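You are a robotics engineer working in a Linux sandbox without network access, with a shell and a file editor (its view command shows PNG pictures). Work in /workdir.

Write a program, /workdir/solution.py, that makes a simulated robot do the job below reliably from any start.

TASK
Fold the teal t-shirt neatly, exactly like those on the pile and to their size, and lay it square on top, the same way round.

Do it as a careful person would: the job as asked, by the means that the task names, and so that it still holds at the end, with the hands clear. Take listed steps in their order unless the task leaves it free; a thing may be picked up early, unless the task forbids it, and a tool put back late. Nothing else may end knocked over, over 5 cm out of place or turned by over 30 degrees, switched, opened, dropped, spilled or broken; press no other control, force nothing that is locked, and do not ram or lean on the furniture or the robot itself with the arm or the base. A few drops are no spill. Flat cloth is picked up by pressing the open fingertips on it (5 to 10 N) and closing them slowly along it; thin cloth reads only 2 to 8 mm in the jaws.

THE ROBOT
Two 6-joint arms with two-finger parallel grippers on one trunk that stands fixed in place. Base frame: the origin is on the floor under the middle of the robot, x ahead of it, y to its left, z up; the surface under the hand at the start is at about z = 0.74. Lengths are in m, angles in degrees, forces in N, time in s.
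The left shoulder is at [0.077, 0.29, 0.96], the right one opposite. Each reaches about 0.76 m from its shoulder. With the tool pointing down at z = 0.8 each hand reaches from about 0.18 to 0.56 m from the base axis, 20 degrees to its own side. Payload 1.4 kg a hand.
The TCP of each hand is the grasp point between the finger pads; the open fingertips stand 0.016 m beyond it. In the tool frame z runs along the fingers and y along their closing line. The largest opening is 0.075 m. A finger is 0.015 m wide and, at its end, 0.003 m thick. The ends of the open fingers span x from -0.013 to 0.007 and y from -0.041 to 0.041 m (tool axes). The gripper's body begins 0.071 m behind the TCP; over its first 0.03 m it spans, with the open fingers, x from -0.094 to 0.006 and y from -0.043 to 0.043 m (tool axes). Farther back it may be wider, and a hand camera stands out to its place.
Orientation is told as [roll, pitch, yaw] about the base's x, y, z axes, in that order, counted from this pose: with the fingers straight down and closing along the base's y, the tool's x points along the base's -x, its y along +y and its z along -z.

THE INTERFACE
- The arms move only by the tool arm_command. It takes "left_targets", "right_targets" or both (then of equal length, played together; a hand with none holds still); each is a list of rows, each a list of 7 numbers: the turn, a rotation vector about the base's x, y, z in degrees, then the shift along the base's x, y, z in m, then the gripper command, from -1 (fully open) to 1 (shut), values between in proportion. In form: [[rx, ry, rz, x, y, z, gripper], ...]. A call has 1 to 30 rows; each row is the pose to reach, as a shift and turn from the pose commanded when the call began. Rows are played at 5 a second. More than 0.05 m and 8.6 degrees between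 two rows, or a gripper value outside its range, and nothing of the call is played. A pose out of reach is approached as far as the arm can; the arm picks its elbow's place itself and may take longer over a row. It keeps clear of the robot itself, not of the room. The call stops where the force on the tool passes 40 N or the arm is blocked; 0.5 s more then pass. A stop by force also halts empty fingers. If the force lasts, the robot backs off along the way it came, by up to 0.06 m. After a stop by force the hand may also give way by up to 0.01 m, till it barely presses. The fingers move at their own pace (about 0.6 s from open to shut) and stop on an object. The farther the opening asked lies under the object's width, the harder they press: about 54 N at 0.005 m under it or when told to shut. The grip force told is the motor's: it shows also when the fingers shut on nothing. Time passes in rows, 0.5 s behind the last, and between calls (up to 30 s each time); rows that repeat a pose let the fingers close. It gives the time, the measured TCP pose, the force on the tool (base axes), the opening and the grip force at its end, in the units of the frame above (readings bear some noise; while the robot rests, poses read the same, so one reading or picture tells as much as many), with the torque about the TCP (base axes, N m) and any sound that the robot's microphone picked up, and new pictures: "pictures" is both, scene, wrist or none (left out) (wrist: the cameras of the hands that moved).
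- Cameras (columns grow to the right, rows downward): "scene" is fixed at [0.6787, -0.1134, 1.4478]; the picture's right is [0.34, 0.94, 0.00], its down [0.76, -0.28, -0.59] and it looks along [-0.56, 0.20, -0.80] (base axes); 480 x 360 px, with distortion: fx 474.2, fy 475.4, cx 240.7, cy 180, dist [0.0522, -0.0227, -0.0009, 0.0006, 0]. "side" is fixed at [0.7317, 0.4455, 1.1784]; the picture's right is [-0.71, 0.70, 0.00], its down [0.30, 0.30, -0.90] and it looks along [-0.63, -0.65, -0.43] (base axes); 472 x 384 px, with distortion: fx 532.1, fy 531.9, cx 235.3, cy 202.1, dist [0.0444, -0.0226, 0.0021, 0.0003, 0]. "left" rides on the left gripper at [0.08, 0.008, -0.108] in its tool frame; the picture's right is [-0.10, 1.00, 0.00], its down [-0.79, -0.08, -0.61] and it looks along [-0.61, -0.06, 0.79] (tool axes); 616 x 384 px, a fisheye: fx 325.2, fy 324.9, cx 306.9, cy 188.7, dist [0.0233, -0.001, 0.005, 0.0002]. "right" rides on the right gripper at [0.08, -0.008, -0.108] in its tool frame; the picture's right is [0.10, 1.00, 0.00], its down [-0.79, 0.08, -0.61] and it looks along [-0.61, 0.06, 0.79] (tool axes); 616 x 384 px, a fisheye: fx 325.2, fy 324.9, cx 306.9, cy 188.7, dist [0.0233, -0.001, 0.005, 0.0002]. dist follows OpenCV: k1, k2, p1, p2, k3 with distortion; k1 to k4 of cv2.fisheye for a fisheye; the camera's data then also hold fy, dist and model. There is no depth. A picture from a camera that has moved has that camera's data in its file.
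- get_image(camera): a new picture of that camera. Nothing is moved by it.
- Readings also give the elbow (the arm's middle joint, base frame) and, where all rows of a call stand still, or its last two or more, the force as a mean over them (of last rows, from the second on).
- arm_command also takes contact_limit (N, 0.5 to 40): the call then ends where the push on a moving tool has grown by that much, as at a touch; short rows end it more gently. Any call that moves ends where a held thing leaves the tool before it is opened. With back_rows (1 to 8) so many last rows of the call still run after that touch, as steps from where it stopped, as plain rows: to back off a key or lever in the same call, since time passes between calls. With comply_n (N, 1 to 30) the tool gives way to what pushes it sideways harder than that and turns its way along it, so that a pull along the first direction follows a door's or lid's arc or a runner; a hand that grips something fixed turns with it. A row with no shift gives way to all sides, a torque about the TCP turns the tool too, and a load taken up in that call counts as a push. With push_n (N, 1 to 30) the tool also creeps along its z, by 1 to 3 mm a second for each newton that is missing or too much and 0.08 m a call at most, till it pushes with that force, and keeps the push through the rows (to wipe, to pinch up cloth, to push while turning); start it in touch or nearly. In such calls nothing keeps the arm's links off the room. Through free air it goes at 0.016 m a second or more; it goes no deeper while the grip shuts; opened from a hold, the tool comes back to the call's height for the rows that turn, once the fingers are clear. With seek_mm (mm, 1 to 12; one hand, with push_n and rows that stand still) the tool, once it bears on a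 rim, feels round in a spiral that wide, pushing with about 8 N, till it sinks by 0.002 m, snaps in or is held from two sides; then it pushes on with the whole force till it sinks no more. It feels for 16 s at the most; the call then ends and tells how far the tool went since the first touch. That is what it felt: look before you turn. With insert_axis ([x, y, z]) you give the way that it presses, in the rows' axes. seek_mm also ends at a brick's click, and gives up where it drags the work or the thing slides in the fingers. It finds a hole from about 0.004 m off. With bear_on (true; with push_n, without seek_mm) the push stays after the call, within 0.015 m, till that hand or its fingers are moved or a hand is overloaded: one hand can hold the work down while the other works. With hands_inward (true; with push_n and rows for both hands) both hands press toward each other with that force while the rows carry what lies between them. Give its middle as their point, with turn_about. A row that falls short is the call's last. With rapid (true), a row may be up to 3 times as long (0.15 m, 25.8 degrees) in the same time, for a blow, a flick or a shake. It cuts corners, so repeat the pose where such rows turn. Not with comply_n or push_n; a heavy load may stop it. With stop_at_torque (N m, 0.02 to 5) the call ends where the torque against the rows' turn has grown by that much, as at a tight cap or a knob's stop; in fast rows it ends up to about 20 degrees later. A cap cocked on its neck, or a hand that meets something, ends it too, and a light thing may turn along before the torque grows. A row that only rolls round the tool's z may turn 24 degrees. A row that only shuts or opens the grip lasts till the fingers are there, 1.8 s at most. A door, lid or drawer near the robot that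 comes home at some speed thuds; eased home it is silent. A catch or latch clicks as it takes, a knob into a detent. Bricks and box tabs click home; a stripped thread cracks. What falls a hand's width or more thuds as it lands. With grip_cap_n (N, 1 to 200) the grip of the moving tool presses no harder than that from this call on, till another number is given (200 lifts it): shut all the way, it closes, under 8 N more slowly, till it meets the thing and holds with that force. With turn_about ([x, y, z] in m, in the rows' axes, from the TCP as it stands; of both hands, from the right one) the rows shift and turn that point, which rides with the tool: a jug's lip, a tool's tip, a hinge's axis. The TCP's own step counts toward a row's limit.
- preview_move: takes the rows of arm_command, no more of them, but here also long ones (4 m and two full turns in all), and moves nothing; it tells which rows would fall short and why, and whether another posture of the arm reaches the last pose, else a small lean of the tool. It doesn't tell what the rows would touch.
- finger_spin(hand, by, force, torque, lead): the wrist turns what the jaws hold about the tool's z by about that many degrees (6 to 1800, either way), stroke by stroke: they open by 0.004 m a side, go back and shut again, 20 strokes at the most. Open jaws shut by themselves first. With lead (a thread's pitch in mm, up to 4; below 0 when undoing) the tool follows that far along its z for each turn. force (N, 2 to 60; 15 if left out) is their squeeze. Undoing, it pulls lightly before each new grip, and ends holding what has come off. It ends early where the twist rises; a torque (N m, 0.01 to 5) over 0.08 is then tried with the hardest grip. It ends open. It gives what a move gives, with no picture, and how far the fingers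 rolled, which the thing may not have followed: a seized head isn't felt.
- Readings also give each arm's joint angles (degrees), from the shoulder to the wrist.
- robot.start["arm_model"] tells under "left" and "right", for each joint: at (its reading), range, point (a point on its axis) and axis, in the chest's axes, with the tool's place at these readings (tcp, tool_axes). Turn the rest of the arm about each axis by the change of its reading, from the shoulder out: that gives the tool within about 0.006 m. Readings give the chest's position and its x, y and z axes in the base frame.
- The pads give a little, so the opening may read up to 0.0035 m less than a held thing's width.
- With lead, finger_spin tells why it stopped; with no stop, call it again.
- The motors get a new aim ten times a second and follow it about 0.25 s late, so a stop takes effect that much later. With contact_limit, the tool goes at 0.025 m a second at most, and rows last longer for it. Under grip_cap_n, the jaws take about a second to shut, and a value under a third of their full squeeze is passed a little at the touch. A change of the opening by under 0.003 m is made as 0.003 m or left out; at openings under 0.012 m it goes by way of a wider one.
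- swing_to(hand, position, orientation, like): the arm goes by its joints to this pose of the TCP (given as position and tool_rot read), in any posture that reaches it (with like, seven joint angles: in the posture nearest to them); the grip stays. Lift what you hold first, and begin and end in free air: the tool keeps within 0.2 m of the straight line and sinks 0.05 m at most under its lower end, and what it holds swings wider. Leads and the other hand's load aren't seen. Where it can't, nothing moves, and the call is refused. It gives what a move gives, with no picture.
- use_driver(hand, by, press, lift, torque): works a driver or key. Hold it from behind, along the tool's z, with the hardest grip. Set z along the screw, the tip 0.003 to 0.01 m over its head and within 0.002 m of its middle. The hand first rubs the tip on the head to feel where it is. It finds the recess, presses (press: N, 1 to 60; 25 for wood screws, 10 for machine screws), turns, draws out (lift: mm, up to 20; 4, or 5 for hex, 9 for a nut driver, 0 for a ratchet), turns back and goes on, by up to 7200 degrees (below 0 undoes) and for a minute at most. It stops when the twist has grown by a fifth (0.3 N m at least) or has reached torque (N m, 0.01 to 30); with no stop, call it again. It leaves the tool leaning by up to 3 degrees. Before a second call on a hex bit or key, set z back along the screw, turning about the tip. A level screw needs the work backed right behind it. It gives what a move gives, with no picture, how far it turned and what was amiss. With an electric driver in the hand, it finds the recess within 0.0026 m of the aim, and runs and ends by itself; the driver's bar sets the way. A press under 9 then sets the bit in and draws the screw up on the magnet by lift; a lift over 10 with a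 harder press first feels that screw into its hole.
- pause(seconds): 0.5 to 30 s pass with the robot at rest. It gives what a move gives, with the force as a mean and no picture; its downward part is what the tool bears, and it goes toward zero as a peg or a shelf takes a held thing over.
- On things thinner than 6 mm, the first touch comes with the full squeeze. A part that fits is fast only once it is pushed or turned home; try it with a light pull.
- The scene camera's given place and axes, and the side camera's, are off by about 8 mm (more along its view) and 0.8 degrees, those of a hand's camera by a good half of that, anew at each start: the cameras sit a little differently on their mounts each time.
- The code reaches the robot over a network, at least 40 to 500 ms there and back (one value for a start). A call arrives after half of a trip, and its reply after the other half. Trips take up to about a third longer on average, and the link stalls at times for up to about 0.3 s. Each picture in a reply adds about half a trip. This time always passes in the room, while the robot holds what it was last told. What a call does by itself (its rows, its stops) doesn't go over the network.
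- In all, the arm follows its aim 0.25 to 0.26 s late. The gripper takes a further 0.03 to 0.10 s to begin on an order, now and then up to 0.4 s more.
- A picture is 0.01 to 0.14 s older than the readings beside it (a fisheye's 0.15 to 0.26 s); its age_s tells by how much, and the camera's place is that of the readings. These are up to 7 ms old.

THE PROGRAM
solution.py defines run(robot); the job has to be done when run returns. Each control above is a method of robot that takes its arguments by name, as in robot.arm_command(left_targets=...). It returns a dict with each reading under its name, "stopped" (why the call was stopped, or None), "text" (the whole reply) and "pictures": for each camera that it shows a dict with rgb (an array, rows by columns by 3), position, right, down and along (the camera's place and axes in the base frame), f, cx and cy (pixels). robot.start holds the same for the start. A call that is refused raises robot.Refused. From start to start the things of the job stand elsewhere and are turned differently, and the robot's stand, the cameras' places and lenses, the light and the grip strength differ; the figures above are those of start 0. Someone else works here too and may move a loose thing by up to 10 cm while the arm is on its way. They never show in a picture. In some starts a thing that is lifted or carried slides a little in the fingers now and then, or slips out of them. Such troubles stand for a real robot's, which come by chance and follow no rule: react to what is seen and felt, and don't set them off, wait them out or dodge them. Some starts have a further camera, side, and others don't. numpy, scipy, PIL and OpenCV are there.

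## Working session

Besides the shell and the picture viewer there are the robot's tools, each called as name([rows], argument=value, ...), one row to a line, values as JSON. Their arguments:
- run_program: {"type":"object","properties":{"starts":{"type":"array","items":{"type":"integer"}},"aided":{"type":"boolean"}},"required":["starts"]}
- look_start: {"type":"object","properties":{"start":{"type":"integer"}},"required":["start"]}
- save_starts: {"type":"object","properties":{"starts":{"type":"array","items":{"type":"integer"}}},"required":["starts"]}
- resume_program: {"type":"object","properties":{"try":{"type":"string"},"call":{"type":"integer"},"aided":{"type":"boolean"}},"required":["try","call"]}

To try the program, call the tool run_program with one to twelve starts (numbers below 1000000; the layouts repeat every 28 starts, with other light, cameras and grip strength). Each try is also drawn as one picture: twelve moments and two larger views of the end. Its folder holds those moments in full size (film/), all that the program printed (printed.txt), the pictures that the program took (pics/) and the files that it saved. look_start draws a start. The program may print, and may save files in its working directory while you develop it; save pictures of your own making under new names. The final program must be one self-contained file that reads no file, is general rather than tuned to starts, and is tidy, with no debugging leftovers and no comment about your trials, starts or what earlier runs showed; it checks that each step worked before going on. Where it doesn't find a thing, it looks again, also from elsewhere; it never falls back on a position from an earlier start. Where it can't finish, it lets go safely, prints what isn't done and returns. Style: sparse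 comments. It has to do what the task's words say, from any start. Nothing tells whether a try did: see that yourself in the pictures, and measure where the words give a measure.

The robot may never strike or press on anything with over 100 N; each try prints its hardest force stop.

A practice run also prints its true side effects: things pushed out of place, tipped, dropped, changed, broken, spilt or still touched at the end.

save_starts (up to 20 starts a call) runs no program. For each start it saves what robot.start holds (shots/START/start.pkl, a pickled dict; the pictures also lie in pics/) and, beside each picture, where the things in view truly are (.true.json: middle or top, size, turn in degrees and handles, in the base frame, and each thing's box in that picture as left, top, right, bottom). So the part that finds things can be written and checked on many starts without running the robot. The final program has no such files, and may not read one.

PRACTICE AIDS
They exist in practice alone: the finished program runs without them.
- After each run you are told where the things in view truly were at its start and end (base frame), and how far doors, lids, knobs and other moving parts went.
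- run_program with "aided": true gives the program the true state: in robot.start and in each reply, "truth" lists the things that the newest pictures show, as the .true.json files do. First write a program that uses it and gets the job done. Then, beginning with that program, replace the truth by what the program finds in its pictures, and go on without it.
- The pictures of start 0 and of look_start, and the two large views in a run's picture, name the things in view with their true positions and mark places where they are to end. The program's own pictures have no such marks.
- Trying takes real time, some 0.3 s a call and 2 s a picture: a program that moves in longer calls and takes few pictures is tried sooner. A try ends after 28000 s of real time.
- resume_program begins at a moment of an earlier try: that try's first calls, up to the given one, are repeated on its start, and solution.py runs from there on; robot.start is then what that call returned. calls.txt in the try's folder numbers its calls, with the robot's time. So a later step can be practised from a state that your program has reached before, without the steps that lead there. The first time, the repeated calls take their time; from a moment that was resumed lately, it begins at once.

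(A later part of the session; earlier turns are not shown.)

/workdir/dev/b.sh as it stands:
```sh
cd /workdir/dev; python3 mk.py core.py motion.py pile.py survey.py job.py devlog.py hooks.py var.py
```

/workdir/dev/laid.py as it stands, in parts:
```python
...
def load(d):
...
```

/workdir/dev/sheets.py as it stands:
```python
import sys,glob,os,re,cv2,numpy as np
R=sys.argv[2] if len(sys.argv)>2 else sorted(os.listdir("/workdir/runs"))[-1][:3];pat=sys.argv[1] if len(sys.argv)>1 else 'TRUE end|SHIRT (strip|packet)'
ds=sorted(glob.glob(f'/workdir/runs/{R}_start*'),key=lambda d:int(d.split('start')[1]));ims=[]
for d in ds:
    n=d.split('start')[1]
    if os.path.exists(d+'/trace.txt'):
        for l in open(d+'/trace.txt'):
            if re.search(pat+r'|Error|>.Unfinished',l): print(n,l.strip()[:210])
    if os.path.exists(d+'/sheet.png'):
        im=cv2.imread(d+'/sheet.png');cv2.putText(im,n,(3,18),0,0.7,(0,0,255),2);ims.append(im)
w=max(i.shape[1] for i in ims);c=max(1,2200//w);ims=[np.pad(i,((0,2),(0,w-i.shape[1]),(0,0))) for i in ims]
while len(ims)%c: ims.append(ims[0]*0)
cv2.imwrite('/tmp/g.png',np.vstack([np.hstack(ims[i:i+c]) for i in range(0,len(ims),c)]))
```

run_program(starts=[0,1,5,8,10,12,13,14,17,18,20,26], aided=true)

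```text
start 0: the program ran to its end; ended at 290 s after 101 calls; force stops 0; side effects: none; picture: runs/041_start0/film.png
truly, at the start (base frame, m): teal t-shirt middle [0.448, 0.027, 0.742], its own corners (two of the hem, then the upper outer ends) [[0.228, -0.154, 0.742], [0.206, 0.178, 0.742], [0.545, 0.287, 0.743], [0.58, -0.217, 0.743]], the middle of its top edge [0.65, 0.041, 0.742], 100% lying open; folded teal t-shirt middle [0.368, -0.428, 0.792], turned -64.0 degrees; folded teal t-shirt middle [0.378, -0.43, 0.771], turned -63.0 degrees; folded teal t-shirt middle [0.37, -0.428, 0.75], turned -66.0 degrees
truly, at the end (base frame, m): teal t-shirt middle [0.356, -0.433, 0.817], its own corners (two of the hem, then the upper outer ends) [[0.416, -0.359, 0.805], [0.444, -0.393, 0.812], [0.394, -0.409, 0.822], [0.434, -0.459, 0.812]], the middle of its top edge [0.458, -0.393, 0.807], 26% lying open; folded teal t-shirt middle [0.368, -0.428, 0.792], turned -64.0 degrees; folded teal t-shirt middle [0.378, -0.43, 0.771], turned -63.0 degrees; folded teal t-shirt middle [0.37, -0.428, 0.75], turned -66.0 degrees

start 1: the program ran to its end; ended at 272 s after 101 calls; force stops 0; side effects: none; picture: runs/041_start1/film.png
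truly, at the start (base frame, m): teal t-shirt middle [0.503, 0.077, 0.742], its own corners (two of the hem, then the upper outer ends) [[0.309, -0.132, 0.742], [0.243, 0.195, 0.742], [0.566, 0.347, 0.743], [0.665, -0.148, 0.743]], the middle of its top edge [0.702, 0.117, 0.742], 100% lying open; folded teal t-shirt middle [0.385, -0.306, 0.792], turned -118.0 degrees; folded teal t-shirt middle [0.391, -0.308, 0.771], turned -117.0 degrees; folded teal t-shirt middle [0.388, -0.301, 0.75], turned -119.0 degrees
truly, at the end (base frame, m): teal t-shirt middle [0.38, -0.296, 0.818], its own corners (two of the hem, then the upper outer ends) [[0.484, -0.31, 0.813], [0.455, -0.351, 0.809], [0.448, -0.31, 0.821], [0.421, -0.358, 0.824]], the middle of its top edge [0.467, -0.345, 0.804], 27% lying open; folded teal t-shirt middle [0.385, -0.306, 0.792], turned -118.0 degrees; folded teal t-shirt middle [0.391, -0.308, 0.771], turned -117.0 degrees; folded teal t-shirt middle [0.388, -0.301, 0.75], turned -119.0 degrees

start 5: the program ran to its end; ended at 307 s after 93 calls; force stops 0; side effects: none; picture: runs/041_start5/film.png
truly, at the start (base frame, m): teal t-shirt middle [0.485, 0.113, 0.742], its own corners (two of the hem, then the upper outer ends) [[0.255, -0.055, 0.742], [0.252, 0.278, 0.742], [0.597, 0.366, 0.743], [0.602, -0.138, 0.743]], the middle of its top edge [0.688, 0.115, 0.742], 100% lying open; folded teal t-shirt middle [0.334, -0.321, 0.792], turned -74.0 degrees; folded teal t-shirt middle [0.346, -0.319, 0.771], turned -72.0 degrees; folded teal t-shirt middle [0.338, -0.313, 0.75], turned -75.0 degrees
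truly, at the end (base frame, m): teal t-shirt middle [0.314, -0.329, 0.819], its own corners (two of the hem, then the upper outer ends) [[0.414, -0.291, 0.81], [0.4, -0.328, 0.811], [0.369, -0.307, 0.825], [0.375, -0.362, 0.822]], the middle of its top edge [0.416, -0.299, 0.811], 24% lying open; folded teal t-shirt middle [0.334, -0.321, 0.792], turned -74.0 degrees; folded teal t-shirt middle [0.346, -0.319, 0.771], turned -72.0 degrees; folded teal t-shirt middle [0.338, -0.313, 0.75], turned -75.0 degrees

start 8: the program ran to its end; ended at 278 s after 101 calls; force stops 0; side effects: none; picture: runs/041_start8/film.png
truly, at the start (base frame, m): teal t-shirt middle [0.537, 0.097, 0.742], its own corners (two of the hem, then the upper outer ends) [[0.326, -0.095, 0.742], [0.288, 0.236, 0.742], [0.623, 0.36, 0.743], [0.68, -0.141, 0.743]], the middle of its top edge [0.739, 0.12, 0.742], 100% lying open; folded teal t-shirt middle [0.505, -0.303, 0.792], turned -98.0 degrees; folded teal t-shirt middle [0.515, -0.312, 0.771], turned -97.0 degrees; folded teal t-shirt middle [0.509, -0.308, 0.75], turned -100.0 degrees
truly, at the end (base frame, m): teal t-shirt middle [0.483, -0.296, 0.821], its own corners (two of the hem, then the upper outer ends) [[0.581, -0.313, 0.815], [0.57, -0.333, 0.804], [0.532, -0.297, 0.838], [0.512, -0.361, 0.815]], the middle of its top edge [0.597, -0.298, 0.83], 23% lying open; folded teal t-shirt middle [0.505, -0.303, 0.792], turned -98.0 degrees; folded teal t-shirt middle [0.515, -0.312, 0.771], turned -97.0 degrees; folded teal t-shirt middle [0.509, -0.308, 0.75], turned -100.0 degrees

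start 10: the program ran to its end; ended at 264 s after 95 calls; force stops 0; side effects: none; picture: runs/041_start10/film.png
truly, at the start (base frame, m): teal t-shirt middle [0.484, 0.074, 0.742], its own corners (two of the hem, then the upper outer ends) [[0.213, -0.015, 0.742], [0.313, 0.302, 0.742], [0.669, 0.28, 0.743], [0.517, -0.201, 0.743]], the middle of its top edge [0.677, 0.013, 0.742], 100% lying open; folded teal t-shirt middle [0.34, -0.431, 0.792], turned -76.0 degrees; folded teal t-shirt middle [0.351, -0.427, 0.771], turned -75.0 degrees; folded teal t-shirt middle [0.344, -0.422, 0.75], turned -77.0 degrees
truly, at the end (base frame, m): teal t-shirt middle [0.318, -0.433, 0.816], its own corners (two of the hem, then the upper outer ends) [[0.41, -0.387, 0.804], [0.43, -0.432, 0.808], [0.371, -0.405, 0.822], [0.381, -0.482, 0.811]], the middle of its top edge [0.42, -0.407, 0.812], 25% lying open; folded teal t-shirt middle [0.34, -0.431, 0.792], turned -76.0 degrees; folded teal t-shirt middle [0.351, -0.427, 0.771], turned -75.0 degrees; folded teal t-shirt middle [0.344, -0.422, 0.75], turned -77.0 degrees

start 12: the program ran to its end; ended at 260 s after 94 calls; force stops 0; side effects: none; picture: runs/041_start12/film.png
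truly, at the start (base frame, m): teal t-shirt middle [0.48, -0.055, 0.742], its own corners (two of the hem, then the upper outer ends) [[0.252, -0.227, 0.742], [0.245, 0.106, 0.742], [0.589, 0.2, 0.743], [0.601, -0.305, 0.742]], the middle of its top edge [0.683, -0.051, 0.742], 100% lying open; folded teal t-shirt middle [0.416, -0.481, 0.792], turned -84.0 degrees; folded teal t-shirt middle [0.428, -0.476, 0.771], turned -83.0 degrees; folded teal t-shirt middle [0.422, -0.473, 0.75], turned -85.0 degrees
truly, at the end (base frame, m): teal t-shirt middle [0.4, -0.479, 0.817], its own corners (two of the hem, then the upper outer ends) [[0.487, -0.443, 0.804], [0.495, -0.489, 0.809], [0.455, -0.465, 0.824], [0.457, -0.526, 0.815]], the middle of its top edge [0.509, -0.475, 0.804], 26% lying open; folded teal t-shirt middle [0.416, -0.481, 0.792], turned -84.0 degrees; folded teal t-shirt middle [0.428, -0.476, 0.771], turned -83.0 degrees; folded teal t-shirt middle [0.422, -0.473, 0.75], turned -85.0 degrees

start 13: the program ran to its end; ended at 284 s after 101 calls; force stops 0; side effects: none; picture: runs/041_start13/film.png
truly, at the start (base frame, m): teal t-shirt middle [0.474, 0.005, 0.742], its own corners (two of the hem, then the upper outer ends) [[0.231, -0.144, 0.742], [0.255, 0.188, 0.742], [0.607, 0.249, 0.743], [0.57, -0.255, 0.743]], the middle of its top edge [0.676, -0.009, 0.742], 100% lying open; folded teal t-shirt middle [0.479, -0.452, 0.792], turned -64.0 degrees; folded teal t-shirt middle [0.489, -0.453, 0.771], turned -63.0 degrees; folded teal t-shirt middle [0.481, -0.451, 0.75], turned -65.0 degrees
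truly, at the end (base frame, m): teal t-shirt middle [0.475, -0.453, 0.817], its own corners (two of the hem, then the upper outer ends) [[0.538, -0.381, 0.806], [0.584, -0.418, 0.806], [0.512, -0.416, 0.821], [0.545, -0.473, 0.813]], the middle of its top edge [0.57, -0.413, 0.81], 25% lying open; folded teal t-shirt middle [0.479, -0.452, 0.792], turned -64.0 degrees; folded teal t-shirt middle [0.489, -0.453, 0.771], turned -63.0 degrees; folded teal t-shirt middle [0.481, -0.451, 0.75], turned -65.0 degrees

start 14: the program ran to its end; ended at 284 s after 94 calls; force stops 0; side effects: none; picture: runs/041_start14/film.png
truly, at the start (base frame, m): teal t-shirt middle [0.477, -0.042, 0.742], its own corners (two of the hem, then the upper outer ends) [[0.26, -0.227, 0.742], [0.232, 0.105, 0.742], [0.571, 0.219, 0.743], [0.613, -0.284, 0.743]], the middle of its top edge [0.679, -0.025, 0.742], 100% lying open; folded teal t-shirt middle [0.459, -0.471, 0.792], turned -96.0 degrees; folded teal t-shirt middle [0.469, -0.478, 0.771], turned -95.0 degrees; folded teal t-shirt middle [0.463, -0.474, 0.75], turned -98.0 degrees
truly, at the end (base frame, m): teal t-shirt middle [0.453, -0.468, 0.818], its own corners (two of the hem, then the upper outer ends) [[0.549, -0.463, 0.808], [0.557, -0.493, 0.816], [0.499, -0.477, 0.829], [0.496, -0.521, 0.817]], the middle of its top edge [0.559, -0.486, 0.818], 25% lying open; folded teal t-shirt middle [0.459, -0.471, 0.792], turned -96.0 degrees; folded teal t-shirt middle [0.469, -0.478, 0.771], turned -95.0 degrees; folded teal t-shirt middle [0.463, -0.474, 0.75], turned -98.0 degrees

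start 17: the program ran to its end; ended at 295 s after 101 calls; force stops 0; side effects: none; picture: runs/041_start17/film.png
truly, at the start (base frame, m): teal t-shirt middle [0.448, 0.002, 0.742], its own corners (two of the hem, then the upper outer ends) [[0.203, -0.143, 0.742], [0.232, 0.189, 0.742], [0.585, 0.243, 0.743], [0.54, -0.259, 0.743]], the middle of its top edge [0.65, -0.016, 0.742], 100% lying open; folded teal t-shirt middle [0.407, -0.444, 0.792], turned -76.0 degrees; folded teal t-shirt middle [0.419, -0.44, 0.771], turned -75.0 degrees; folded teal t-shirt middle [0.412, -0.434, 0.75], turned -77.0 degrees
truly, at the end (base frame, m): teal t-shirt middle [0.401, -0.447, 0.816], its own corners (two of the hem, then the upper outer ends) [[0.478, -0.404, 0.816], [0.504, -0.441, 0.808], [0.454, -0.409, 0.818], [0.47, -0.462, 0.812]], the middle of its top edge [0.505, -0.418, 0.811], 26% lying open; folded teal t-shirt middle [0.407, -0.444, 0.792], turned -76.0 degrees; folded teal t-shirt middle [0.419, -0.44, 0.771], turned -75.0 degrees; folded teal t-shirt middle [0.412, -0.434, 0.75], turned -77.0 degrees

start 18: the program ran to its end; ended at 286 s after 94 calls; force stops 0; side effects: none; picture: runs/041_start18/film.png
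truly, at the start (base frame, m): teal t-shirt middle [0.487, 0.001, 0.742], its own corners (two of the hem, then the upper outer ends) [[0.307, -0.22, 0.742], [0.22, 0.101, 0.742], [0.532, 0.275, 0.743], [0.664, -0.212, 0.743]], the middle of its top edge [0.683, 0.055, 0.742], 100% lying open; folded teal t-shirt middle [0.435, -0.43, 0.792], turned -65.0 degrees; folded teal t-shirt middle [0.445, -0.432, 0.771], turned -64.0 degrees; folded teal t-shirt middle [0.437, -0.429, 0.75], turned -67.0 degrees
truly, at the end (base frame, m): teal t-shirt middle [0.425, -0.43, 0.818], its own corners (two of the hem, then the upper outer ends) [[0.503, -0.377, 0.812], [0.515, -0.428, 0.816], [0.469, -0.378, 0.821], [0.491, -0.444, 0.826]], the middle of its top edge [0.531, -0.391, 0.804], 27% lying open; folded teal t-shirt middle [0.435, -0.43, 0.792], turned -65.0 degrees; folded teal t-shirt middle [0.445, -0.432, 0.771], turned -64.0 degrees; folded teal t-shirt middle [0.437, -0.429, 0.75], turned -67.0 degrees

start 20: the program ran to its end; ended at 315 s after 101 calls; force stops 0; side effects: none; picture: runs/041_start20/film.png
truly, at the start (base frame, m): teal t-shirt middle [0.458, 0.11, 0.742], its own corners (two of the hem, then the upper outer ends) [[0.201, -0.013, 0.742], [0.259, 0.314, 0.742], [0.615, 0.338, 0.743], [0.527, -0.159, 0.743]], the middle of its top edge [0.658, 0.074, 0.742], 100% lying open; folded teal t-shirt middle [0.356, -0.314, 0.792], turned -99.0 degrees; folded teal t-shirt middle [0.366, -0.323, 0.771], turned -98.0 degrees; folded teal t-shirt middle [0.36, -0.318, 0.75], turned -100.0 degrees
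truly, at the end (base frame, m): teal t-shirt middle [0.346, -0.309, 0.817], its own corners (two of the hem, then the upper outer ends) [[0.459, -0.294, 0.807], [0.448, -0.369, 0.804], [0.4, -0.311, 0.819], [0.385, -0.361, 0.817]], the middle of its top edge [0.444, -0.324, 0.804], 26% lying open; folded teal t-shirt middle [0.356, -0.314, 0.792], turned -99.0 degrees; folded teal t-shirt middle [0.366, -0.323, 0.771], turned -98.0 degrees; folded teal t-shirt middle [0.36, -0.318, 0.75], turned -100.0 degrees

start 26: the program ran to its end; ended at 291 s after 102 calls; force stops 0; side effects: none; picture: runs/041_start26/film.png
truly, at the start (base frame, m): teal t-shirt middle [0.44, 0.122, 0.742], its own corners (two of the hem, then the upper outer ends) [[0.227, -0.067, 0.742], [0.193, 0.265, 0.742], [0.529, 0.385, 0.743], [0.58, -0.117, 0.743]], the middle of its top edge [0.642, 0.143, 0.742], 100% lying open; folded teal t-shirt middle [0.401, -0.319, 0.792], turned -110.0 degrees; folded teal t-shirt middle [0.408, -0.326, 0.771], turned -109.0 degrees; folded teal t-shirt middle [0.404, -0.317, 0.75], turned -111.0 degrees
truly, at the end (base frame, m): teal t-shirt middle [0.392, -0.315, 0.817], its own corners (two of the hem, then the upper outer ends) [[0.488, -0.336, 0.822], [0.495, -0.367, 0.82], [0.438, -0.304, 0.819], [0.41, -0.393, 0.807]], the middle of its top edge [0.493, -0.354, 0.821], 25% lying open; folded teal t-shirt middle [0.4, -0.319, 0.792], turned -110.0 degrees; folded teal t-shirt middle [0.408, -0.326, 0.771], turned -109.0 degrees; folded teal t-shirt middle [0.404, -0.317, 0.75], turned -111.0 degrees
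```

```bash
cd /workdir/dev; python3 score.py; python3 sheets.py 'xxx'
```

```text
   0 neck  96  -8 hd  -2 pr  -4 wid 156 179 over -10   0 fold -113 hem -12 th 41 dr -11. 3.5 off 0.015  
   1 neck  91   4 hd  -2 pr  -2 wid 153 202 over   6   8 fold -109 hem  -2 th 40 dr 0. -5.6 off 0.005  
   5 neck  85  -1 hd   0 pr   0 wid 142 182 over  -6  -2 fold -118 hem   0 th 43 dr -1. 1.6 off 0.015  
   8 neck  90  18 hd   3 pr   2 wid 147 149 over  -8 -24 fold -123 hem -13 th 49 dr -5. 1.4 off 0.018  
  10 neck  83   4 hd  -2 pr   0 wid 141 185 over  -4   0 fold -124 hem   4 th 36 dr -0. 0.1 off 0.016  
  12 neck  93  -4 hd  -3 pr  -2 wid 150 192 over   0   4 fold -119 hem -15 th 39 dr -1. 0.0 off 0.008  
  13 neck  99  -5 hd   1 pr   0 wid 153 192 over   2   0 fold -108 hem  10 th 41 dr -6. 2.7 off 0.006  
  14 neck 101  -4 hd   2 pr   0 wid 158 171 over  -6 -10 fold -111 hem  -1 th 41 dr 2. -1.0 off 0.009  
  17 neck 101   2 hd   2 pr   2 wid 155 188 over  -2   0 fold -114 hem  -6 th 39 dr 1. 1.2 off 0.013  
  18 neck 103  -5 hd   0 pr  -2 wid 157 188 over   0  -2 fold -111 hem -19 th 37 dr -6. 0.5 off 0.015  
  20 neck  88   4 hd   0 pr   0 wid 150 193 over   6  -2 fold -110 hem  11 th 38 dr 4. -5.2 off 0.006  
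  26 neck  99  -1 hd   1 pr   0 wid 157 171 over -10  -8 fold -109 hem   7 th 35 dr 8. -6.1 off 0.004 [-1. -0.] 
mean neck  94.1  0.3 hd  0.1 pr -0.5 wid 151 182 over  -2  -2 fold -114 hem  -3 th 39
sd   neck   6.4  6.6 hd  1.8 pr  1.7 wid   5  13 over   5   7 fold    5 hem   9 th  3
```

View /tmp/g.png

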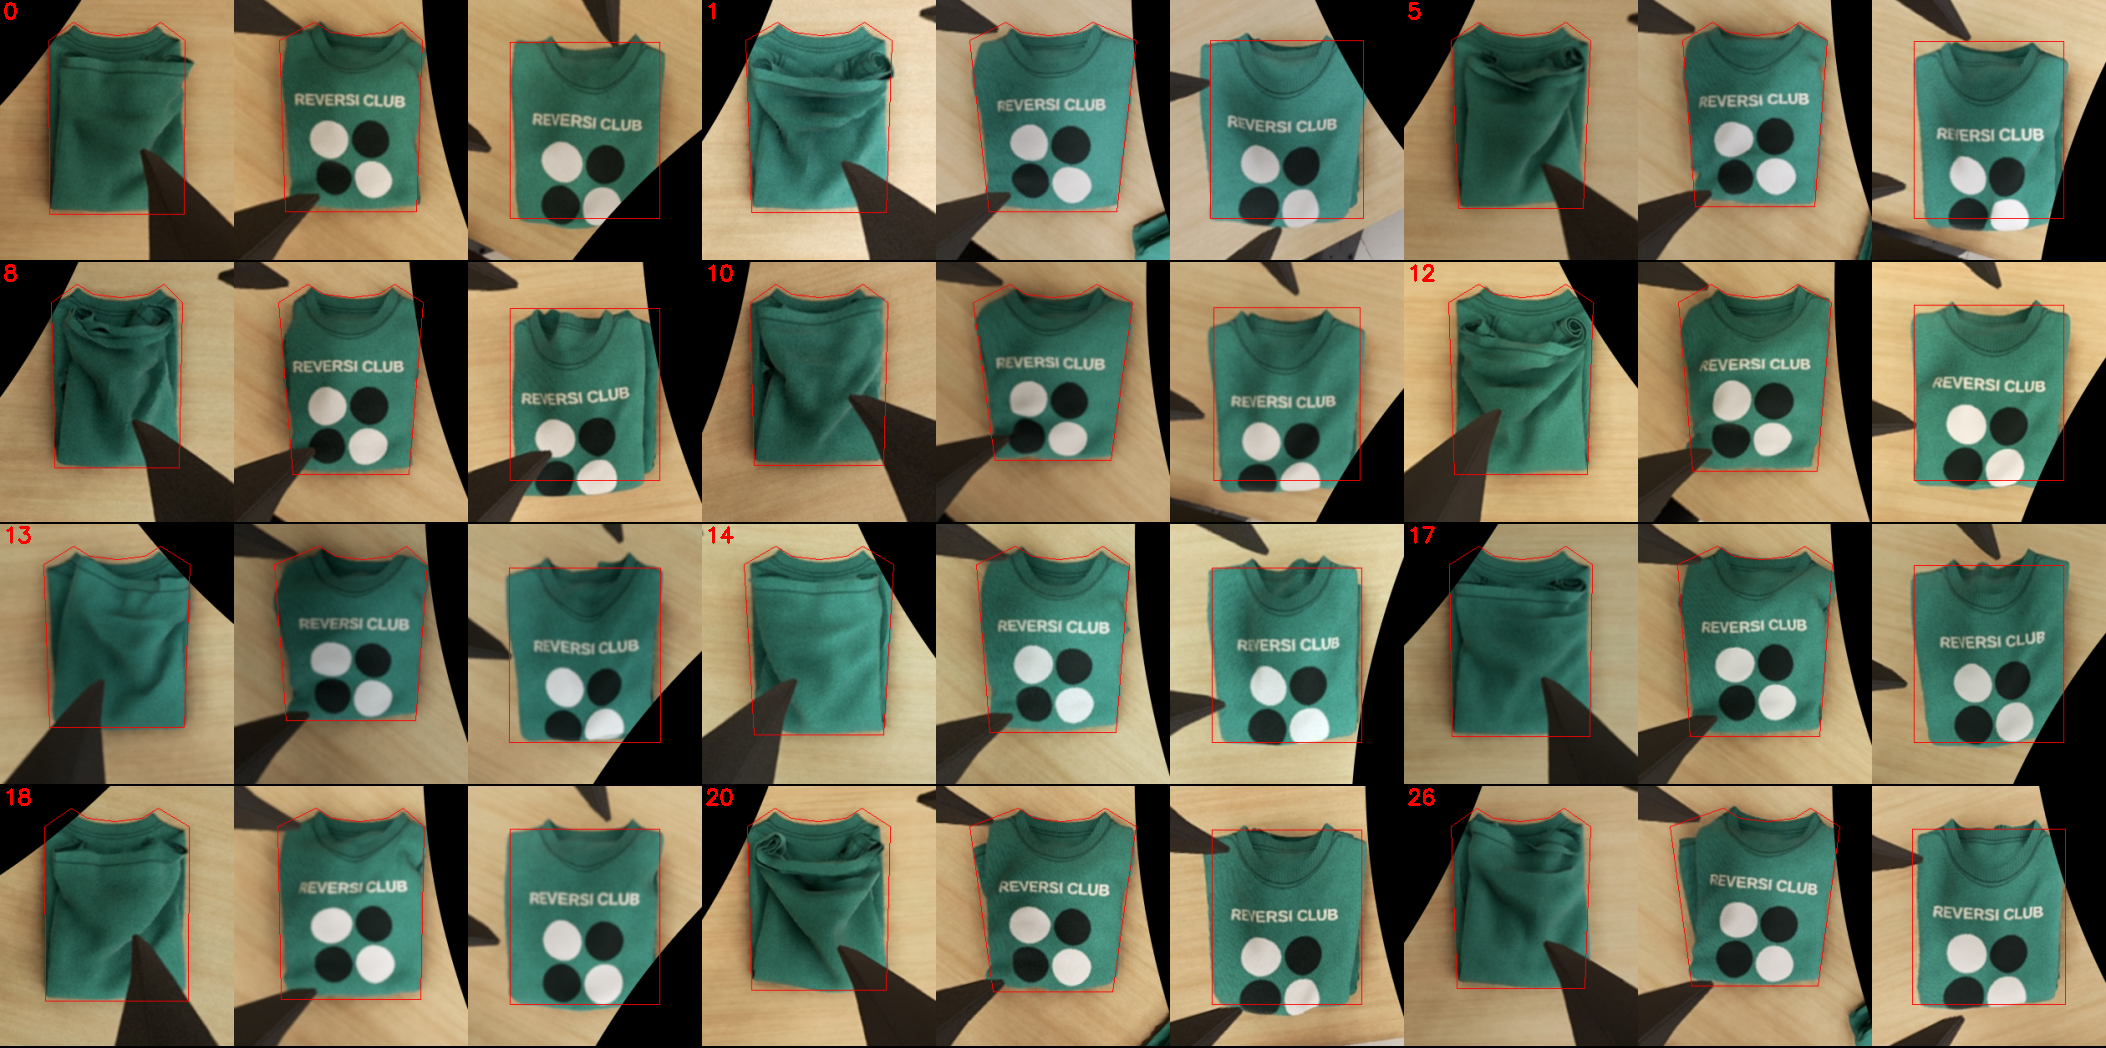

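```bash
cd /workdir/dev; cat > wid.py <<'E'
import pickle,glob,sys,re,os,numpy as np
Rs=sys.argv[1:] or [sorted(os.listdir("/workdir/runs"))[-1][:3]];A=[]
def W(t):
    c=np.array(t['corners'])[:,:2];ax=np.array(t['neck'][:2])-t['centre'][:2];ax/=np.linalg.norm(ax);o=np.argsort(c@ax)
    a,b=c[o[:2]],c[o[2:]];return [np.linalg.norm(a[0]-a[1])*1e3,np.linalg.norm(b[0]-b[1])*1e3,np.linalg.norm(a.mean(0)-b.mean(0))*1e3]
for R in Rs:
 for d in sorted(glob.glob(f'/workdir/runs/{R}_start*'),key=lambda d:int(d.split('start')[1])):
    L=pickle.load(open(d+'/log.pkl','rb'));n=0;marks={}
    for l in open(d+'/trace.txt'):
        m=re.match(r'#(\d+)',l)
        if m: n=int(m[1])
        m=re.match(r'> (TRUE (packet|up|end)|DRIFT)',l)
        if m: marks[m[2] or 'reh']=n
    row=[]
    for k in('packet','up','reh','end'):
        t=next((t for _,_,r in L[marks.get(k,0)::-1] for t in r.get('truth') or [] if t['name']=='teal t-shirt'))
        row+=W(t) if k in marks else [np.nan]*3
    A.append(row)
    if len(Rs)==1: print(d.split('start')[1].rjust(4),' | '.join('%3.0f %3.0f %3.0f'%tuple(row[i:i+3]) for i in range(0,12,3)))
for f in(np.nanmean,np.nanstd): row=f(A,0);print(f.__name__[3:].rjust(4),' | '.join('%3.0f %3.0f %3.0f'%tuple(row[i:i+3]) for i in range(0,12,3)))
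E
python3 wid.py 041; python3 wid.py 037 038 2>/dev/null
```

```text
   0 165 162 212 | 160 177 200 | 148 171 203 | 157 179 202
   1 167 172 208 | 156 197 198 | 141 202 203 | 154 202 200
   5 153 164 207 | 145 167 200 | 137 184 197 | 143 182 191
   8 151 159 200 | 146 158 206 | 137 148 206 | 147 149 204
  10 155 169 198 | 147 183 188 | 127 184 195 | 142 185 196
  12 165 171 209 | 151 178 199 | 139 177 207 | 150 191 202
  13 165 178 195 | 160 183 185 | 149 181 195 | 153 192 190
  14 164 172 203 | 154 176 199 | 146 169 197 | 158 171 199
  17 166 171 211 | 157 190 199 | 147 191 201 | 155 188 203
  18 174 172 207 | 159 178 205 | 151 184 207 | 156 188 206
  20 165 169 197 | 153 181 194 | 141 185 197 | 150 193 192
  26 165 170 195 | 150 205 181 | 146 165 195 | 157 171 195
mean 163 169 204 | 153 181 196 | 143 178 200 | 152 183 198
 std   6   5   6 |   5  12   7 |   7  13   4 |   5  13   5
mean 164 172 201 | 157 177 199 | nan nan nan | 154 181 198
 std   7   8   5 |   5  12   5 | nan nan nan |   6  10   5
```

```bash
cd /workdir/dev; grep -h "SHIRT strip\|SHIRT one" ../runs/041_*/trace.txt | sed 's/.*\] .* \[/[/' | paste - - ; grep -h "TRUE strip" ../runs/041_*/trace.txt | head -12; python3 stg.py 041:8 041:10 041:18 041:0 2>&1 | tail -3; python3 -c "
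import cv2;print(cv2.imread('/tmp/a.png').shape)"
```

```text
[79. 84.]	[ 9. 83. 84. -2.]
[81. 93.]	[ 6. 84. 89. -3.]
[78. 86.]	[ 4. 75. 84. -3.]
[79. 86.]	[ 7. 83. 87. -0.]
[65. 86.]	[ 7. 71. 91. -2.]
[65. 85.]	[ 8. 75. 90.  0.]
[72. 92.]	[ 8. 78. 91. -3.]
[77. 86.]	[ 9. 82. 89.  0.]
[78. 89.]	[ 8. 84. 86. -4.]
[84. 91.]	[ 5. 78. 87. -2.]
[64. 87.]	[ 6. 68. 86. -2.]
[61. 86.]	[ 6. 70. 81. -6.]
> TRUE strip 0.771 [[23, -72], [26, 65], [362, -7], [360, 63], [438, 3]]
> TRUE strip 0.777 [[13, -75], [18, 71], [351, 13], [355, 46], [431, -7]]
> TRUE strip 0.77 [[8, -66], [5, 66], [342, 0], [344, 75], [423, -1]]
> TRUE strip 0.768 [[16, -76], [22, 68], [346, -21], [357, 52], [434, -3]]
> TRUE strip 0.769 [[32, -61], [33, 59], [368, -17], [367, 48], [446, 0]]
> TRUE strip 0.77 [[26, -67], [31, 64], [371, -2], [368, 37], [443, 1]]
> TRUE strip 0.769 [[22, -68], [28, 68], [363, -2], [360, 54], [440, -5]]
> TRUE strip 0.77 [[10, -58], [18, 60], [347, -25], [348, 30], [432, -6]]
> TRUE strip 0.771 [[24, -70], [32, 78], [355, 7], [365, 55], [443, -3]]
> TRUE strip 0.77 [[13, -65], [10, 66], [351, -14], [346, 61], [426, -6]]
> TRUE strip 0.769 [[24, -58], [24, 61], [357, -11], [362, 58], [437, 0]]
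> TRUE strip 0.774 [[21, -51], [29, 65], [365, -4], [346, 63], [438, -1]]
(602, 2032, 3)
```

View /tmp/a.png

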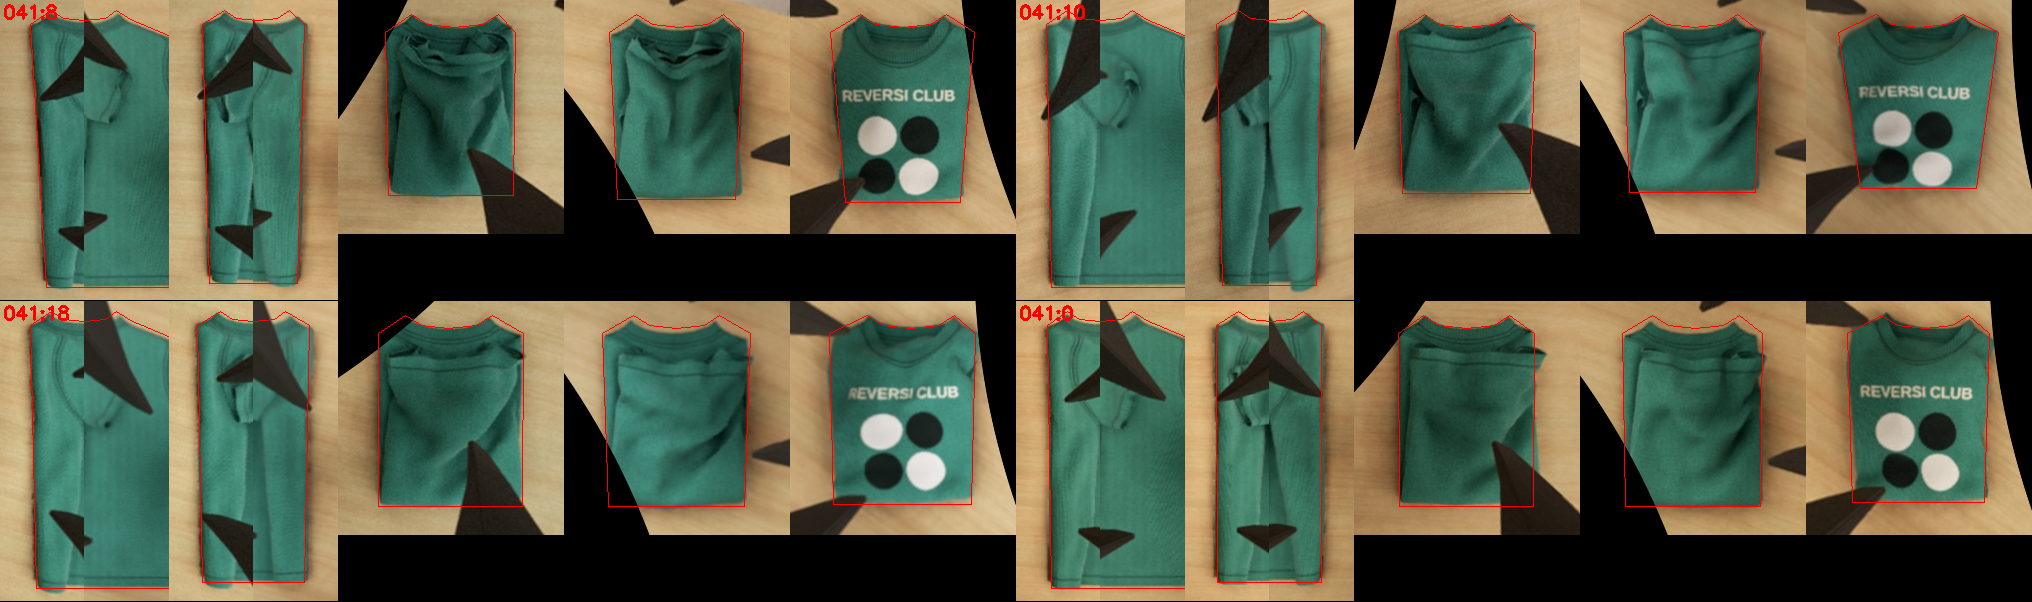

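```bash
cd /workdir/dev; cat > var.py <<'E'
_A={'du':.002,'vf':.008,'inset2':.014};_B={'du':.006,'vf':.008,'inset2':.017}
VARIANTS={None:{'nv':1,'show':('strip','packet','up','end')},**{k:_A for k in(0,1,5,8,10,26)},**{k:_B for k in(12,13,14,17,18,20)}}
E
./b.sh
```

```text
46 keys
```

run_program(starts=[0,1,5,8,10,12,13,14,17,18,20,26], aided=true)

```text
start 0: the program ran to its end; ended at 287 s after 101 calls; force stops 0; side effects: none; picture: runs/042_start0/film.png
truly, at the start (base frame, m): teal t-shirt middle [0.448, 0.027, 0.742], its own corners (two of the hem, then the upper outer ends) [[0.228, -0.154, 0.742], [0.206, 0.178, 0.742], [0.545, 0.287, 0.743], [0.58, -0.217, 0.743]], the middle of its top edge [0.65, 0.041, 0.742], 100% lying open; folded teal t-shirt middle [0.368, -0.428, 0.792], turned -64.0 degrees; folded teal t-shirt middle [0.378, -0.43, 0.771], turned -63.0 degrees; folded teal t-shirt middle [0.37, -0.428, 0.75], turned -66.0 degrees
truly, at the end (base frame, m): teal t-shirt middle [0.351, -0.44, 0.818], its own corners (two of the hem, then the upper outer ends) [[0.418, -0.355, 0.811], [0.471, -0.453, 0.809], [0.398, -0.402, 0.825], [0.413, -0.425, 0.817]], the middle of its top edge [0.455, -0.404, 0.804], 28% lying open; folded teal t-shirt middle [0.368, -0.428, 0.792], turned -64.0 degrees; folded teal t-shirt middle [0.378, -0.43, 0.771], turned -63.0 degrees; folded teal t-shirt middle [0.37, -0.428, 0.75], turned -66.0 degrees

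start 1: the program ran to its end; ended at 271 s after 101 calls; force stops 0; side effects: none; picture: runs/042_start1/film.png
truly, at the start (base frame, m): teal t-shirt middle [0.503, 0.077, 0.742], its own corners (two of the hem, then the upper outer ends) [[0.309, -0.132, 0.742], [0.243, 0.195, 0.742], [0.566, 0.347, 0.743], [0.665, -0.148, 0.743]], the middle of its top edge [0.702, 0.117, 0.742], 100% lying open; folded teal t-shirt middle [0.385, -0.306, 0.792], turned -118.0 degrees; folded teal t-shirt middle [0.391, -0.308, 0.771], turned -117.0 degrees; folded teal t-shirt middle [0.388, -0.301, 0.75], turned -119.0 degrees
truly, at the end (base frame, m): teal t-shirt middle [0.388, -0.301, 0.819], its own corners (two of the hem, then the upper outer ends) [[0.512, -0.279, 0.812], [0.457, -0.373, 0.808], [0.453, -0.31, 0.828], [0.433, -0.345, 0.82]], the middle of its top edge [0.482, -0.349, 0.804], 28% lying open; folded teal t-shirt middle [0.385, -0.306, 0.792], turned -118.0 degrees; folded teal t-shirt middle [0.391, -0.308, 0.771], turned -117.0 degrees; folded teal t-shirt middle [0.388, -0.301, 0.75], turned -119.0 degrees

start 5: the program ran to its end; ended at 305 s after 93 calls; force stops 0; side effects: none; picture: runs/042_start5/film.png
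truly, at the start (base frame, m): teal t-shirt middle [0.485, 0.113, 0.742], its own corners (two of the hem, then the upper outer ends) [[0.255, -0.055, 0.742], [0.252, 0.278, 0.742], [0.597, 0.366, 0.743], [0.602, -0.138, 0.743]], the middle of its top edge [0.688, 0.115, 0.742], 100% lying open; folded teal t-shirt middle [0.334, -0.321, 0.792], turned -74.0 degrees; folded teal t-shirt middle [0.346, -0.319, 0.771], turned -72.0 degrees; folded teal t-shirt middle [0.338, -0.313, 0.75], turned -75.0 degrees
truly, at the end (base frame, m): teal t-shirt middle [0.318, -0.324, 0.82], its own corners (two of the hem, then the upper outer ends) [[0.401, -0.245, 0.811], [0.389, -0.3, 0.807], [0.379, -0.273, 0.826], [0.377, -0.333, 0.815]], the middle of its top edge [0.428, -0.298, 0.823], 26% lying open; folded teal t-shirt middle [0.334, -0.321, 0.792], turned -74.0 degrees; folded teal t-shirt middle [0.346, -0.319, 0.771], turned -72.0 degrees; folded teal t-shirt middle [0.338, -0.313, 0.75], turned -75.0 degrees

start 8: the program ran to its end; ended at 281 s after 102 calls; force stops 0; side effects: none; picture: runs/042_start8/film.png
truly, at the start (base frame, m): teal t-shirt middle [0.537, 0.097, 0.742], its own corners (two of the hem, then the upper outer ends) [[0.326, -0.095, 0.742], [0.288, 0.236, 0.742], [0.623, 0.36, 0.743], [0.68, -0.141, 0.743]], the middle of its top edge [0.739, 0.12, 0.742], 100% lying open; folded teal t-shirt middle [0.505, -0.303, 0.792], turned -98.0 degrees; folded teal t-shirt middle [0.515, -0.312, 0.771], turned -97.0 degrees; folded teal t-shirt middle [0.509, -0.308, 0.75], turned -100.0 degrees
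truly, at the end (base frame, m): teal t-shirt middle [0.481, -0.299, 0.819], its own corners (two of the hem, then the upper outer ends) [[0.596, -0.297, 0.814], [0.568, -0.34, 0.809], [0.517, -0.316, 0.828], [0.5, -0.364, 0.817]], the middle of its top edge [0.592, -0.307, 0.816], 24% lying open; folded teal t-shirt middle [0.505, -0.303, 0.792], turned -98.0 degrees; folded teal t-shirt middle [0.515, -0.312, 0.771], turned -97.0 degrees; folded teal t-shirt middle [0.509, -0.308, 0.75], turned -100.0 degrees

start 10: the program ran to its end; ended at 263 s after 95 calls; force stops 0; side effects: none; picture: runs/042_start10/film.png
truly, at the start (base frame, m): teal t-shirt middle [0.484, 0.074, 0.742], its own corners (two of the hem, then the upper outer ends) [[0.213, -0.015, 0.742], [0.313, 0.302, 0.742], [0.669, 0.28, 0.743], [0.517, -0.201, 0.743]], the middle of its top edge [0.677, 0.013, 0.742], 100% lying open; folded teal t-shirt middle [0.34, -0.431, 0.792], turned -76.0 degrees; folded teal t-shirt middle [0.351, -0.427, 0.771], turned -75.0 degrees; folded teal t-shirt middle [0.344, -0.422, 0.75], turned -77.0 degrees
truly, at the end (base frame, m): teal t-shirt middle [0.33, -0.43, 0.817], its own corners (two of the hem, then the upper outer ends) [[0.415, -0.376, 0.814], [0.441, -0.472, 0.806], [0.361, -0.402, 0.812], [0.388, -0.453, 0.814]], the middle of its top edge [0.436, -0.411, 0.804], 27% lying open; folded teal t-shirt middle [0.34, -0.431, 0.792], turned -76.0 degrees; folded teal t-shirt middle [0.351, -0.427, 0.771], turned -75.0 degrees; folded teal t-shirt middle [0.344, -0.422, 0.75], turned -77.0 degrees

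start 12: the program ran to its end; ended at 260 s after 94 calls; force stops 0; side effects: none; picture: runs/042_start12/film.png
truly, at the start (base frame, m): teal t-shirt middle [0.48, -0.055, 0.742], its own corners (two of the hem, then the upper outer ends) [[0.252, -0.227, 0.742], [0.245, 0.106, 0.742], [0.589, 0.2, 0.743], [0.601, -0.305, 0.742]], the middle of its top edge [0.683, -0.051, 0.742], 100% lying open; folded teal t-shirt middle [0.416, -0.481, 0.792], turned -84.0 degrees; folded teal t-shirt middle [0.428, -0.476, 0.771], turned -83.0 degrees; folded teal t-shirt middle [0.422, -0.473, 0.75], turned -85.0 degrees
truly, at the end (base frame, m): teal t-shirt middle [0.416, -0.48, 0.819], its own corners (two of the hem, then the upper outer ends) [[0.503, -0.436, 0.813], [0.519, -0.497, 0.812], [0.482, -0.44, 0.823], [0.476, -0.5, 0.822]], the middle of its top edge [0.524, -0.483, 0.812], 26% lying open; folded teal t-shirt middle [0.416, -0.481, 0.792], turned -84.0 degrees; folded teal t-shirt middle [0.428, -0.476, 0.771], turned -83.0 degrees; folded teal t-shirt middle [0.422, -0.473, 0.75], turned -85.0 degrees

start 13: the program ran to its end; ended at 308 s after 107 calls; force stops 0; side effects: none; picture: runs/042_start13/film.png
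truly, at the start (base frame, m): teal t-shirt middle [0.474, 0.005, 0.742], its own corners (two of the hem, then the upper outer ends) [[0.231, -0.144, 0.742], [0.255, 0.188, 0.742], [0.607, 0.249, 0.743], [0.57, -0.255, 0.743]], the middle of its top edge [0.676, -0.009, 0.742], 100% lying open; folded teal t-shirt middle [0.479, -0.452, 0.792], turned -64.0 degrees; folded teal t-shirt middle [0.489, -0.453, 0.771], turned -63.0 degrees; folded teal t-shirt middle [0.481, -0.451, 0.75], turned -65.0 degrees
truly, at the end (base frame, m): teal t-shirt middle [0.476, -0.451, 0.817], its own corners (two of the hem, then the upper outer ends) [[0.536, -0.373, 0.806], [0.583, -0.419, 0.815], [0.509, -0.426, 0.825], [0.545, -0.459, 0.817]], the middle of its top edge [0.572, -0.411, 0.813], 26% lying open; folded teal t-shirt middle [0.479, -0.452, 0.792], turned -64.0 degrees; folded teal t-shirt middle [0.489, -0.453, 0.771], turned -63.0 degrees; folded teal t-shirt middle [0.481, -0.451, 0.75], turned -65.0 degrees

start 14: the program ran to its end; ended at 305 s after 102 calls; force stops 0; side effects: none; picture: runs/042_start14/film.png
truly, at the start (base frame, m): teal t-shirt middle [0.477, -0.042, 0.742], its own corners (two of the hem, then the upper outer ends) [[0.26, -0.227, 0.742], [0.232, 0.105, 0.742], [0.571, 0.219, 0.743], [0.613, -0.284, 0.743]], the middle of its top edge [0.679, -0.025, 0.742], 100% lying open; folded teal t-shirt middle [0.459, -0.471, 0.792], turned -96.0 degrees; folded teal t-shirt middle [0.469, -0.478, 0.771], turned -95.0 degrees; folded teal t-shirt middle [0.463, -0.474, 0.75], turned -98.0 degrees
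truly, at the end (base frame, m): teal t-shirt middle [0.455, -0.471, 0.817], its own corners (two of the hem, then the upper outer ends) [[0.555, -0.454, 0.812], [0.566, -0.512, 0.812], [0.507, -0.457, 0.815], [0.505, -0.518, 0.818]], the middle of its top edge [0.559, -0.474, 0.811], 25% lying open; folded teal t-shirt middle [0.458, -0.471, 0.792], turned -96.0 degrees; folded teal t-shirt middle [0.469, -0.478, 0.771], turned -95.0 degrees; folded teal t-shirt middle [0.463, -0.474, 0.75], turned -98.0 degrees

start 17: the program ran to its end; ended at 326 s after 108 calls; force stops 0; side effects: none; picture: runs/042_start17/film.png
truly, at the start (base frame, m): teal t-shirt middle [0.448, 0.002, 0.742], its own corners (two of the hem, then the upper outer ends) [[0.203, -0.143, 0.742], [0.232, 0.189, 0.742], [0.585, 0.243, 0.743], [0.54, -0.259, 0.743]], the middle of its top edge [0.65, -0.016, 0.742], 100% lying open; folded teal t-shirt middle [0.407, -0.444, 0.792], turned -76.0 degrees; folded teal t-shirt middle [0.419, -0.44, 0.771], turned -75.0 degrees; folded teal t-shirt middle [0.412, -0.434, 0.75], turned -77.0 degrees
truly, at the end (base frame, m): teal t-shirt middle [0.399, -0.446, 0.82], its own corners (two of the hem, then the upper outer ends) [[0.474, -0.358, 0.808], [0.49, -0.478, 0.806], [0.452, -0.419, 0.816], [0.463, -0.468, 0.82]], the middle of its top edge [0.509, -0.427, 0.805], 27% lying open; folded teal t-shirt middle [0.407, -0.444, 0.792], turned -76.0 degrees; folded teal t-shirt middle [0.419, -0.44, 0.771], turned -75.0 degrees; folded teal t-shirt middle [0.412, -0.434, 0.75], turned -77.0 degrees

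start 18: the program ran to its end; ended at 286 s after 94 calls; force stops 0; side effects: none; picture: runs/042_start18/film.png
truly, at the start (base frame, m): teal t-shirt middle [0.487, 0.001, 0.742], its own corners (two of the hem, then the upper outer ends) [[0.307, -0.22, 0.742], [0.22, 0.101, 0.742], [0.532, 0.275, 0.743], [0.664, -0.212, 0.743]], the middle of its top edge [0.683, 0.055, 0.742], 100% lying open; folded teal t-shirt middle [0.435, -0.43, 0.792], turned -65.0 degrees; folded teal t-shirt middle [0.445, -0.432, 0.771], turned -64.0 degrees; folded teal t-shirt middle [0.437, -0.429, 0.75], turned -67.0 degrees
truly, at the end (base frame, m): teal t-shirt middle [0.425, -0.436, 0.819], its own corners (two of the hem, then the upper outer ends) [[0.487, -0.348, 0.813], [0.514, -0.412, 0.814], [0.456, -0.377, 0.826], [0.483, -0.403, 0.819]], the middle of its top edge [0.538, -0.408, 0.804], 28% lying open; folded teal t-shirt middle [0.435, -0.43, 0.792], turned -65.0 degrees; folded teal t-shirt middle [0.445, -0.432, 0.771], turned -64.0 degrees; folded teal t-shirt middle [0.437, -0.429, 0.75], turned -67.0 degrees
<run_path>.Unfinished: the shirt lies 3 cm out of line with the pile

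start 20: the program ran to its end; ended at 337 s after 109 calls; force stops 0; side effects: none; picture: runs/042_start20/film.png
truly, at the start (base frame, m): teal t-shirt middle [0.458, 0.11, 0.742], its own corners (two of the hem, then the upper outer ends) [[0.201, -0.013, 0.742], [0.259, 0.314, 0.742], [0.615, 0.338, 0.743], [0.527, -0.159, 0.743]], the middle of its top edge [0.658, 0.074, 0.742], 100% lying open; folded teal t-shirt middle [0.356, -0.314, 0.792], turned -99.0 degrees; folded teal t-shirt middle [0.366, -0.323, 0.771], turned -98.0 degrees; folded teal t-shirt middle [0.36, -0.318, 0.75], turned -100.0 degrees
truly, at the end (base frame, m): teal t-shirt middle [0.346, -0.308, 0.818], its own corners (two of the hem, then the upper outer ends) [[0.468, -0.268, 0.813], [0.439, -0.344, 0.812], [0.405, -0.293, 0.832], [0.396, -0.352, 0.817]], the middle of its top edge [0.45, -0.333, 0.805], 28% lying open; folded teal t-shirt middle [0.356, -0.314, 0.792], turned -99.0 degrees; folded teal t-shirt middle [0.366, -0.323, 0.771], turned -98.0 degrees; folded teal t-shirt middle [0.36, -0.318, 0.75], turned -100.0 degrees

start 26: the program ran to its end; ended at 289 s after 102 calls; force stops 0; side effects: none; picture: runs/042_start26/film.png
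truly, at the start (base frame, m): teal t-shirt middle [0.44, 0.122, 0.742], its own corners (two of the hem, then the upper outer ends) [[0.227, -0.067, 0.742], [0.193, 0.265, 0.742], [0.529, 0.385, 0.743], [0.58, -0.117, 0.743]], the middle of its top edge [0.642, 0.143, 0.742], 100% lying open; folded teal t-shirt middle [0.401, -0.319, 0.792], turned -110.0 degrees; folded teal t-shirt middle [0.408, -0.326, 0.771], turned -109.0 degrees; folded teal t-shirt middle [0.404, -0.317, 0.75], turned -111.0 degrees
truly, at the end (base frame, m): teal t-shirt middle [0.385, -0.311, 0.82], its own corners (two of the hem, then the upper outer ends) [[0.498, -0.299, 0.804], [0.468, -0.359, 0.816], [0.43, -0.306, 0.831], [0.429, -0.37, 0.821]], the middle of its top edge [0.479, -0.357, 0.815], 26% lying open; folded teal t-shirt middle [0.401, -0.319, 0.792], turned -110.0 degrees; folded teal t-shirt middle [0.408, -0.326, 0.771], turned -109.0 degrees; folded teal t-shirt middle [0.404, -0.317, 0.75], turned -111.0 degrees
```

```bash
cd /workdir/dev; python3 score.py; python3 wid.py; python3 sheets.py 'xxx'
```

```text
   0 neck  89 -17 hd  -4 pr  -4 wid 160 191 over -14  16 fold -121 hem  -7 th 39 dr -3. -0.9 off 0.022  
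   1 neck 106   8 hd   2 pr   0 wid 152 210 over  16   6 fold  -97 hem  -7 th 40 dr 2. -6.5 off 0.008  
   5 neck  97  -4 hd   0 pr   0 wid 158 188 over  -4   2 fold -114 hem -12 th 47 dr 4. -6.8 off 0.014  
   8 neck  87   8 hd  -1 pr   2 wid 160 158 over  -8 -16 fold -121 hem   2 th 46 dr -8. 1.1 off 0.013  
  10 neck  98  -4 hd   0 pr  -4 wid 163 188 over   0   0 fold -111 hem -10 th 36 dr 2. -2.0 off 0.015  
  12 neck 107 -13 hd  -3 pr  -2 wid 158 188 over -12  12 fold -106 hem  -6 th 42 dr 6. -4.5 off 0.022  
  13 neck 102  -4 hd   1 pr   0 wid 157 186 over   0  -2 fold -108 hem   6 th 42 dr -10. 4.2 off 0.011  
  14 neck 101   8 hd   6 pr   4 wid 150 180 over   8 -12 fold -110 hem  11 th 37 dr -2. 2.0 off 0.017 [-1. -0.] 
  17 neck 103  -8 hd   0 pr  -2 wid 156 183 over -10   4 fold -110 hem -17 th 41 dr -5. 1.8 off 0.02  
  18 neck 103 -24 hd  -3 pr  -6 wid 162 194 over -14  18 fold -114 hem -21 th 40 dr -2. -3.0 off 0.035  Unfinished: the shirt lies 3 cm out of line with the pile
  20 neck  96  -4 hd  -3 pr  -4 wid 168 196 over  -2   8 fold -114 hem   7 th 39 dr 2. -7.0 off 0.016  
  26 neck  86  -9 hd   0 pr  -2 wid 168 190 over  -2   2 fold -112 hem  -2 th 46 dr 9. -5.9 off 0.014  
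mean neck  97.9 -5.2 hd -0.5 pr -1.5 wid 159 187 over  -3   3 fold -111 hem  -4 th 41
sd   neck   6.9  9.6 hd  2.6 pr  2.7 wid   5  11 over   8   9 fold    6 hem   9 th  3
   0 175 171 204 | 168 179 204 | 148 191 205 | 160 192 203
   1 181 172 199 | 178 189 199 | 163 193 202 | 152 211 186
   5 175 163 204 | 155 196 202 | 154 196 201 | 159 188 189
   8 165 162 203 | 156 168 191 | 145 160 199 | 159 158 198
  10 177 169 206 | 169 183 196 | 157 186 203 | 163 188 199
  12 177 172 207 | 165 178 192 | 158 190 195 | 161 188 191
  13 167 173 197 | 159 187 190 | 150 186 200 | 157 187 197
  14 166 169 204 | 150 177 200 | 141 169 203 | 151 182 197
  17 165 171 206 | 157 182 204 | 147 186 210 | 156 183 205
  18 178 173 211 | 165 187 204 | 164 177 206 | 162 194 207
  20 183 179 193 | 176 178 192 | 165 193 190 | 169 197 196
  26 176 172 197 | 173 186 191 | 158 184 191 | 167 190 192
mean 174 170 203 | 164 183 197 | 154 184 200 | 160 188 197
 std   6   4   5 |   8   7   6 |   8  10   6 |   5  12   6
18 <run_path>.Unfinished: the shirt lies 3 cm out of line with the pile
```

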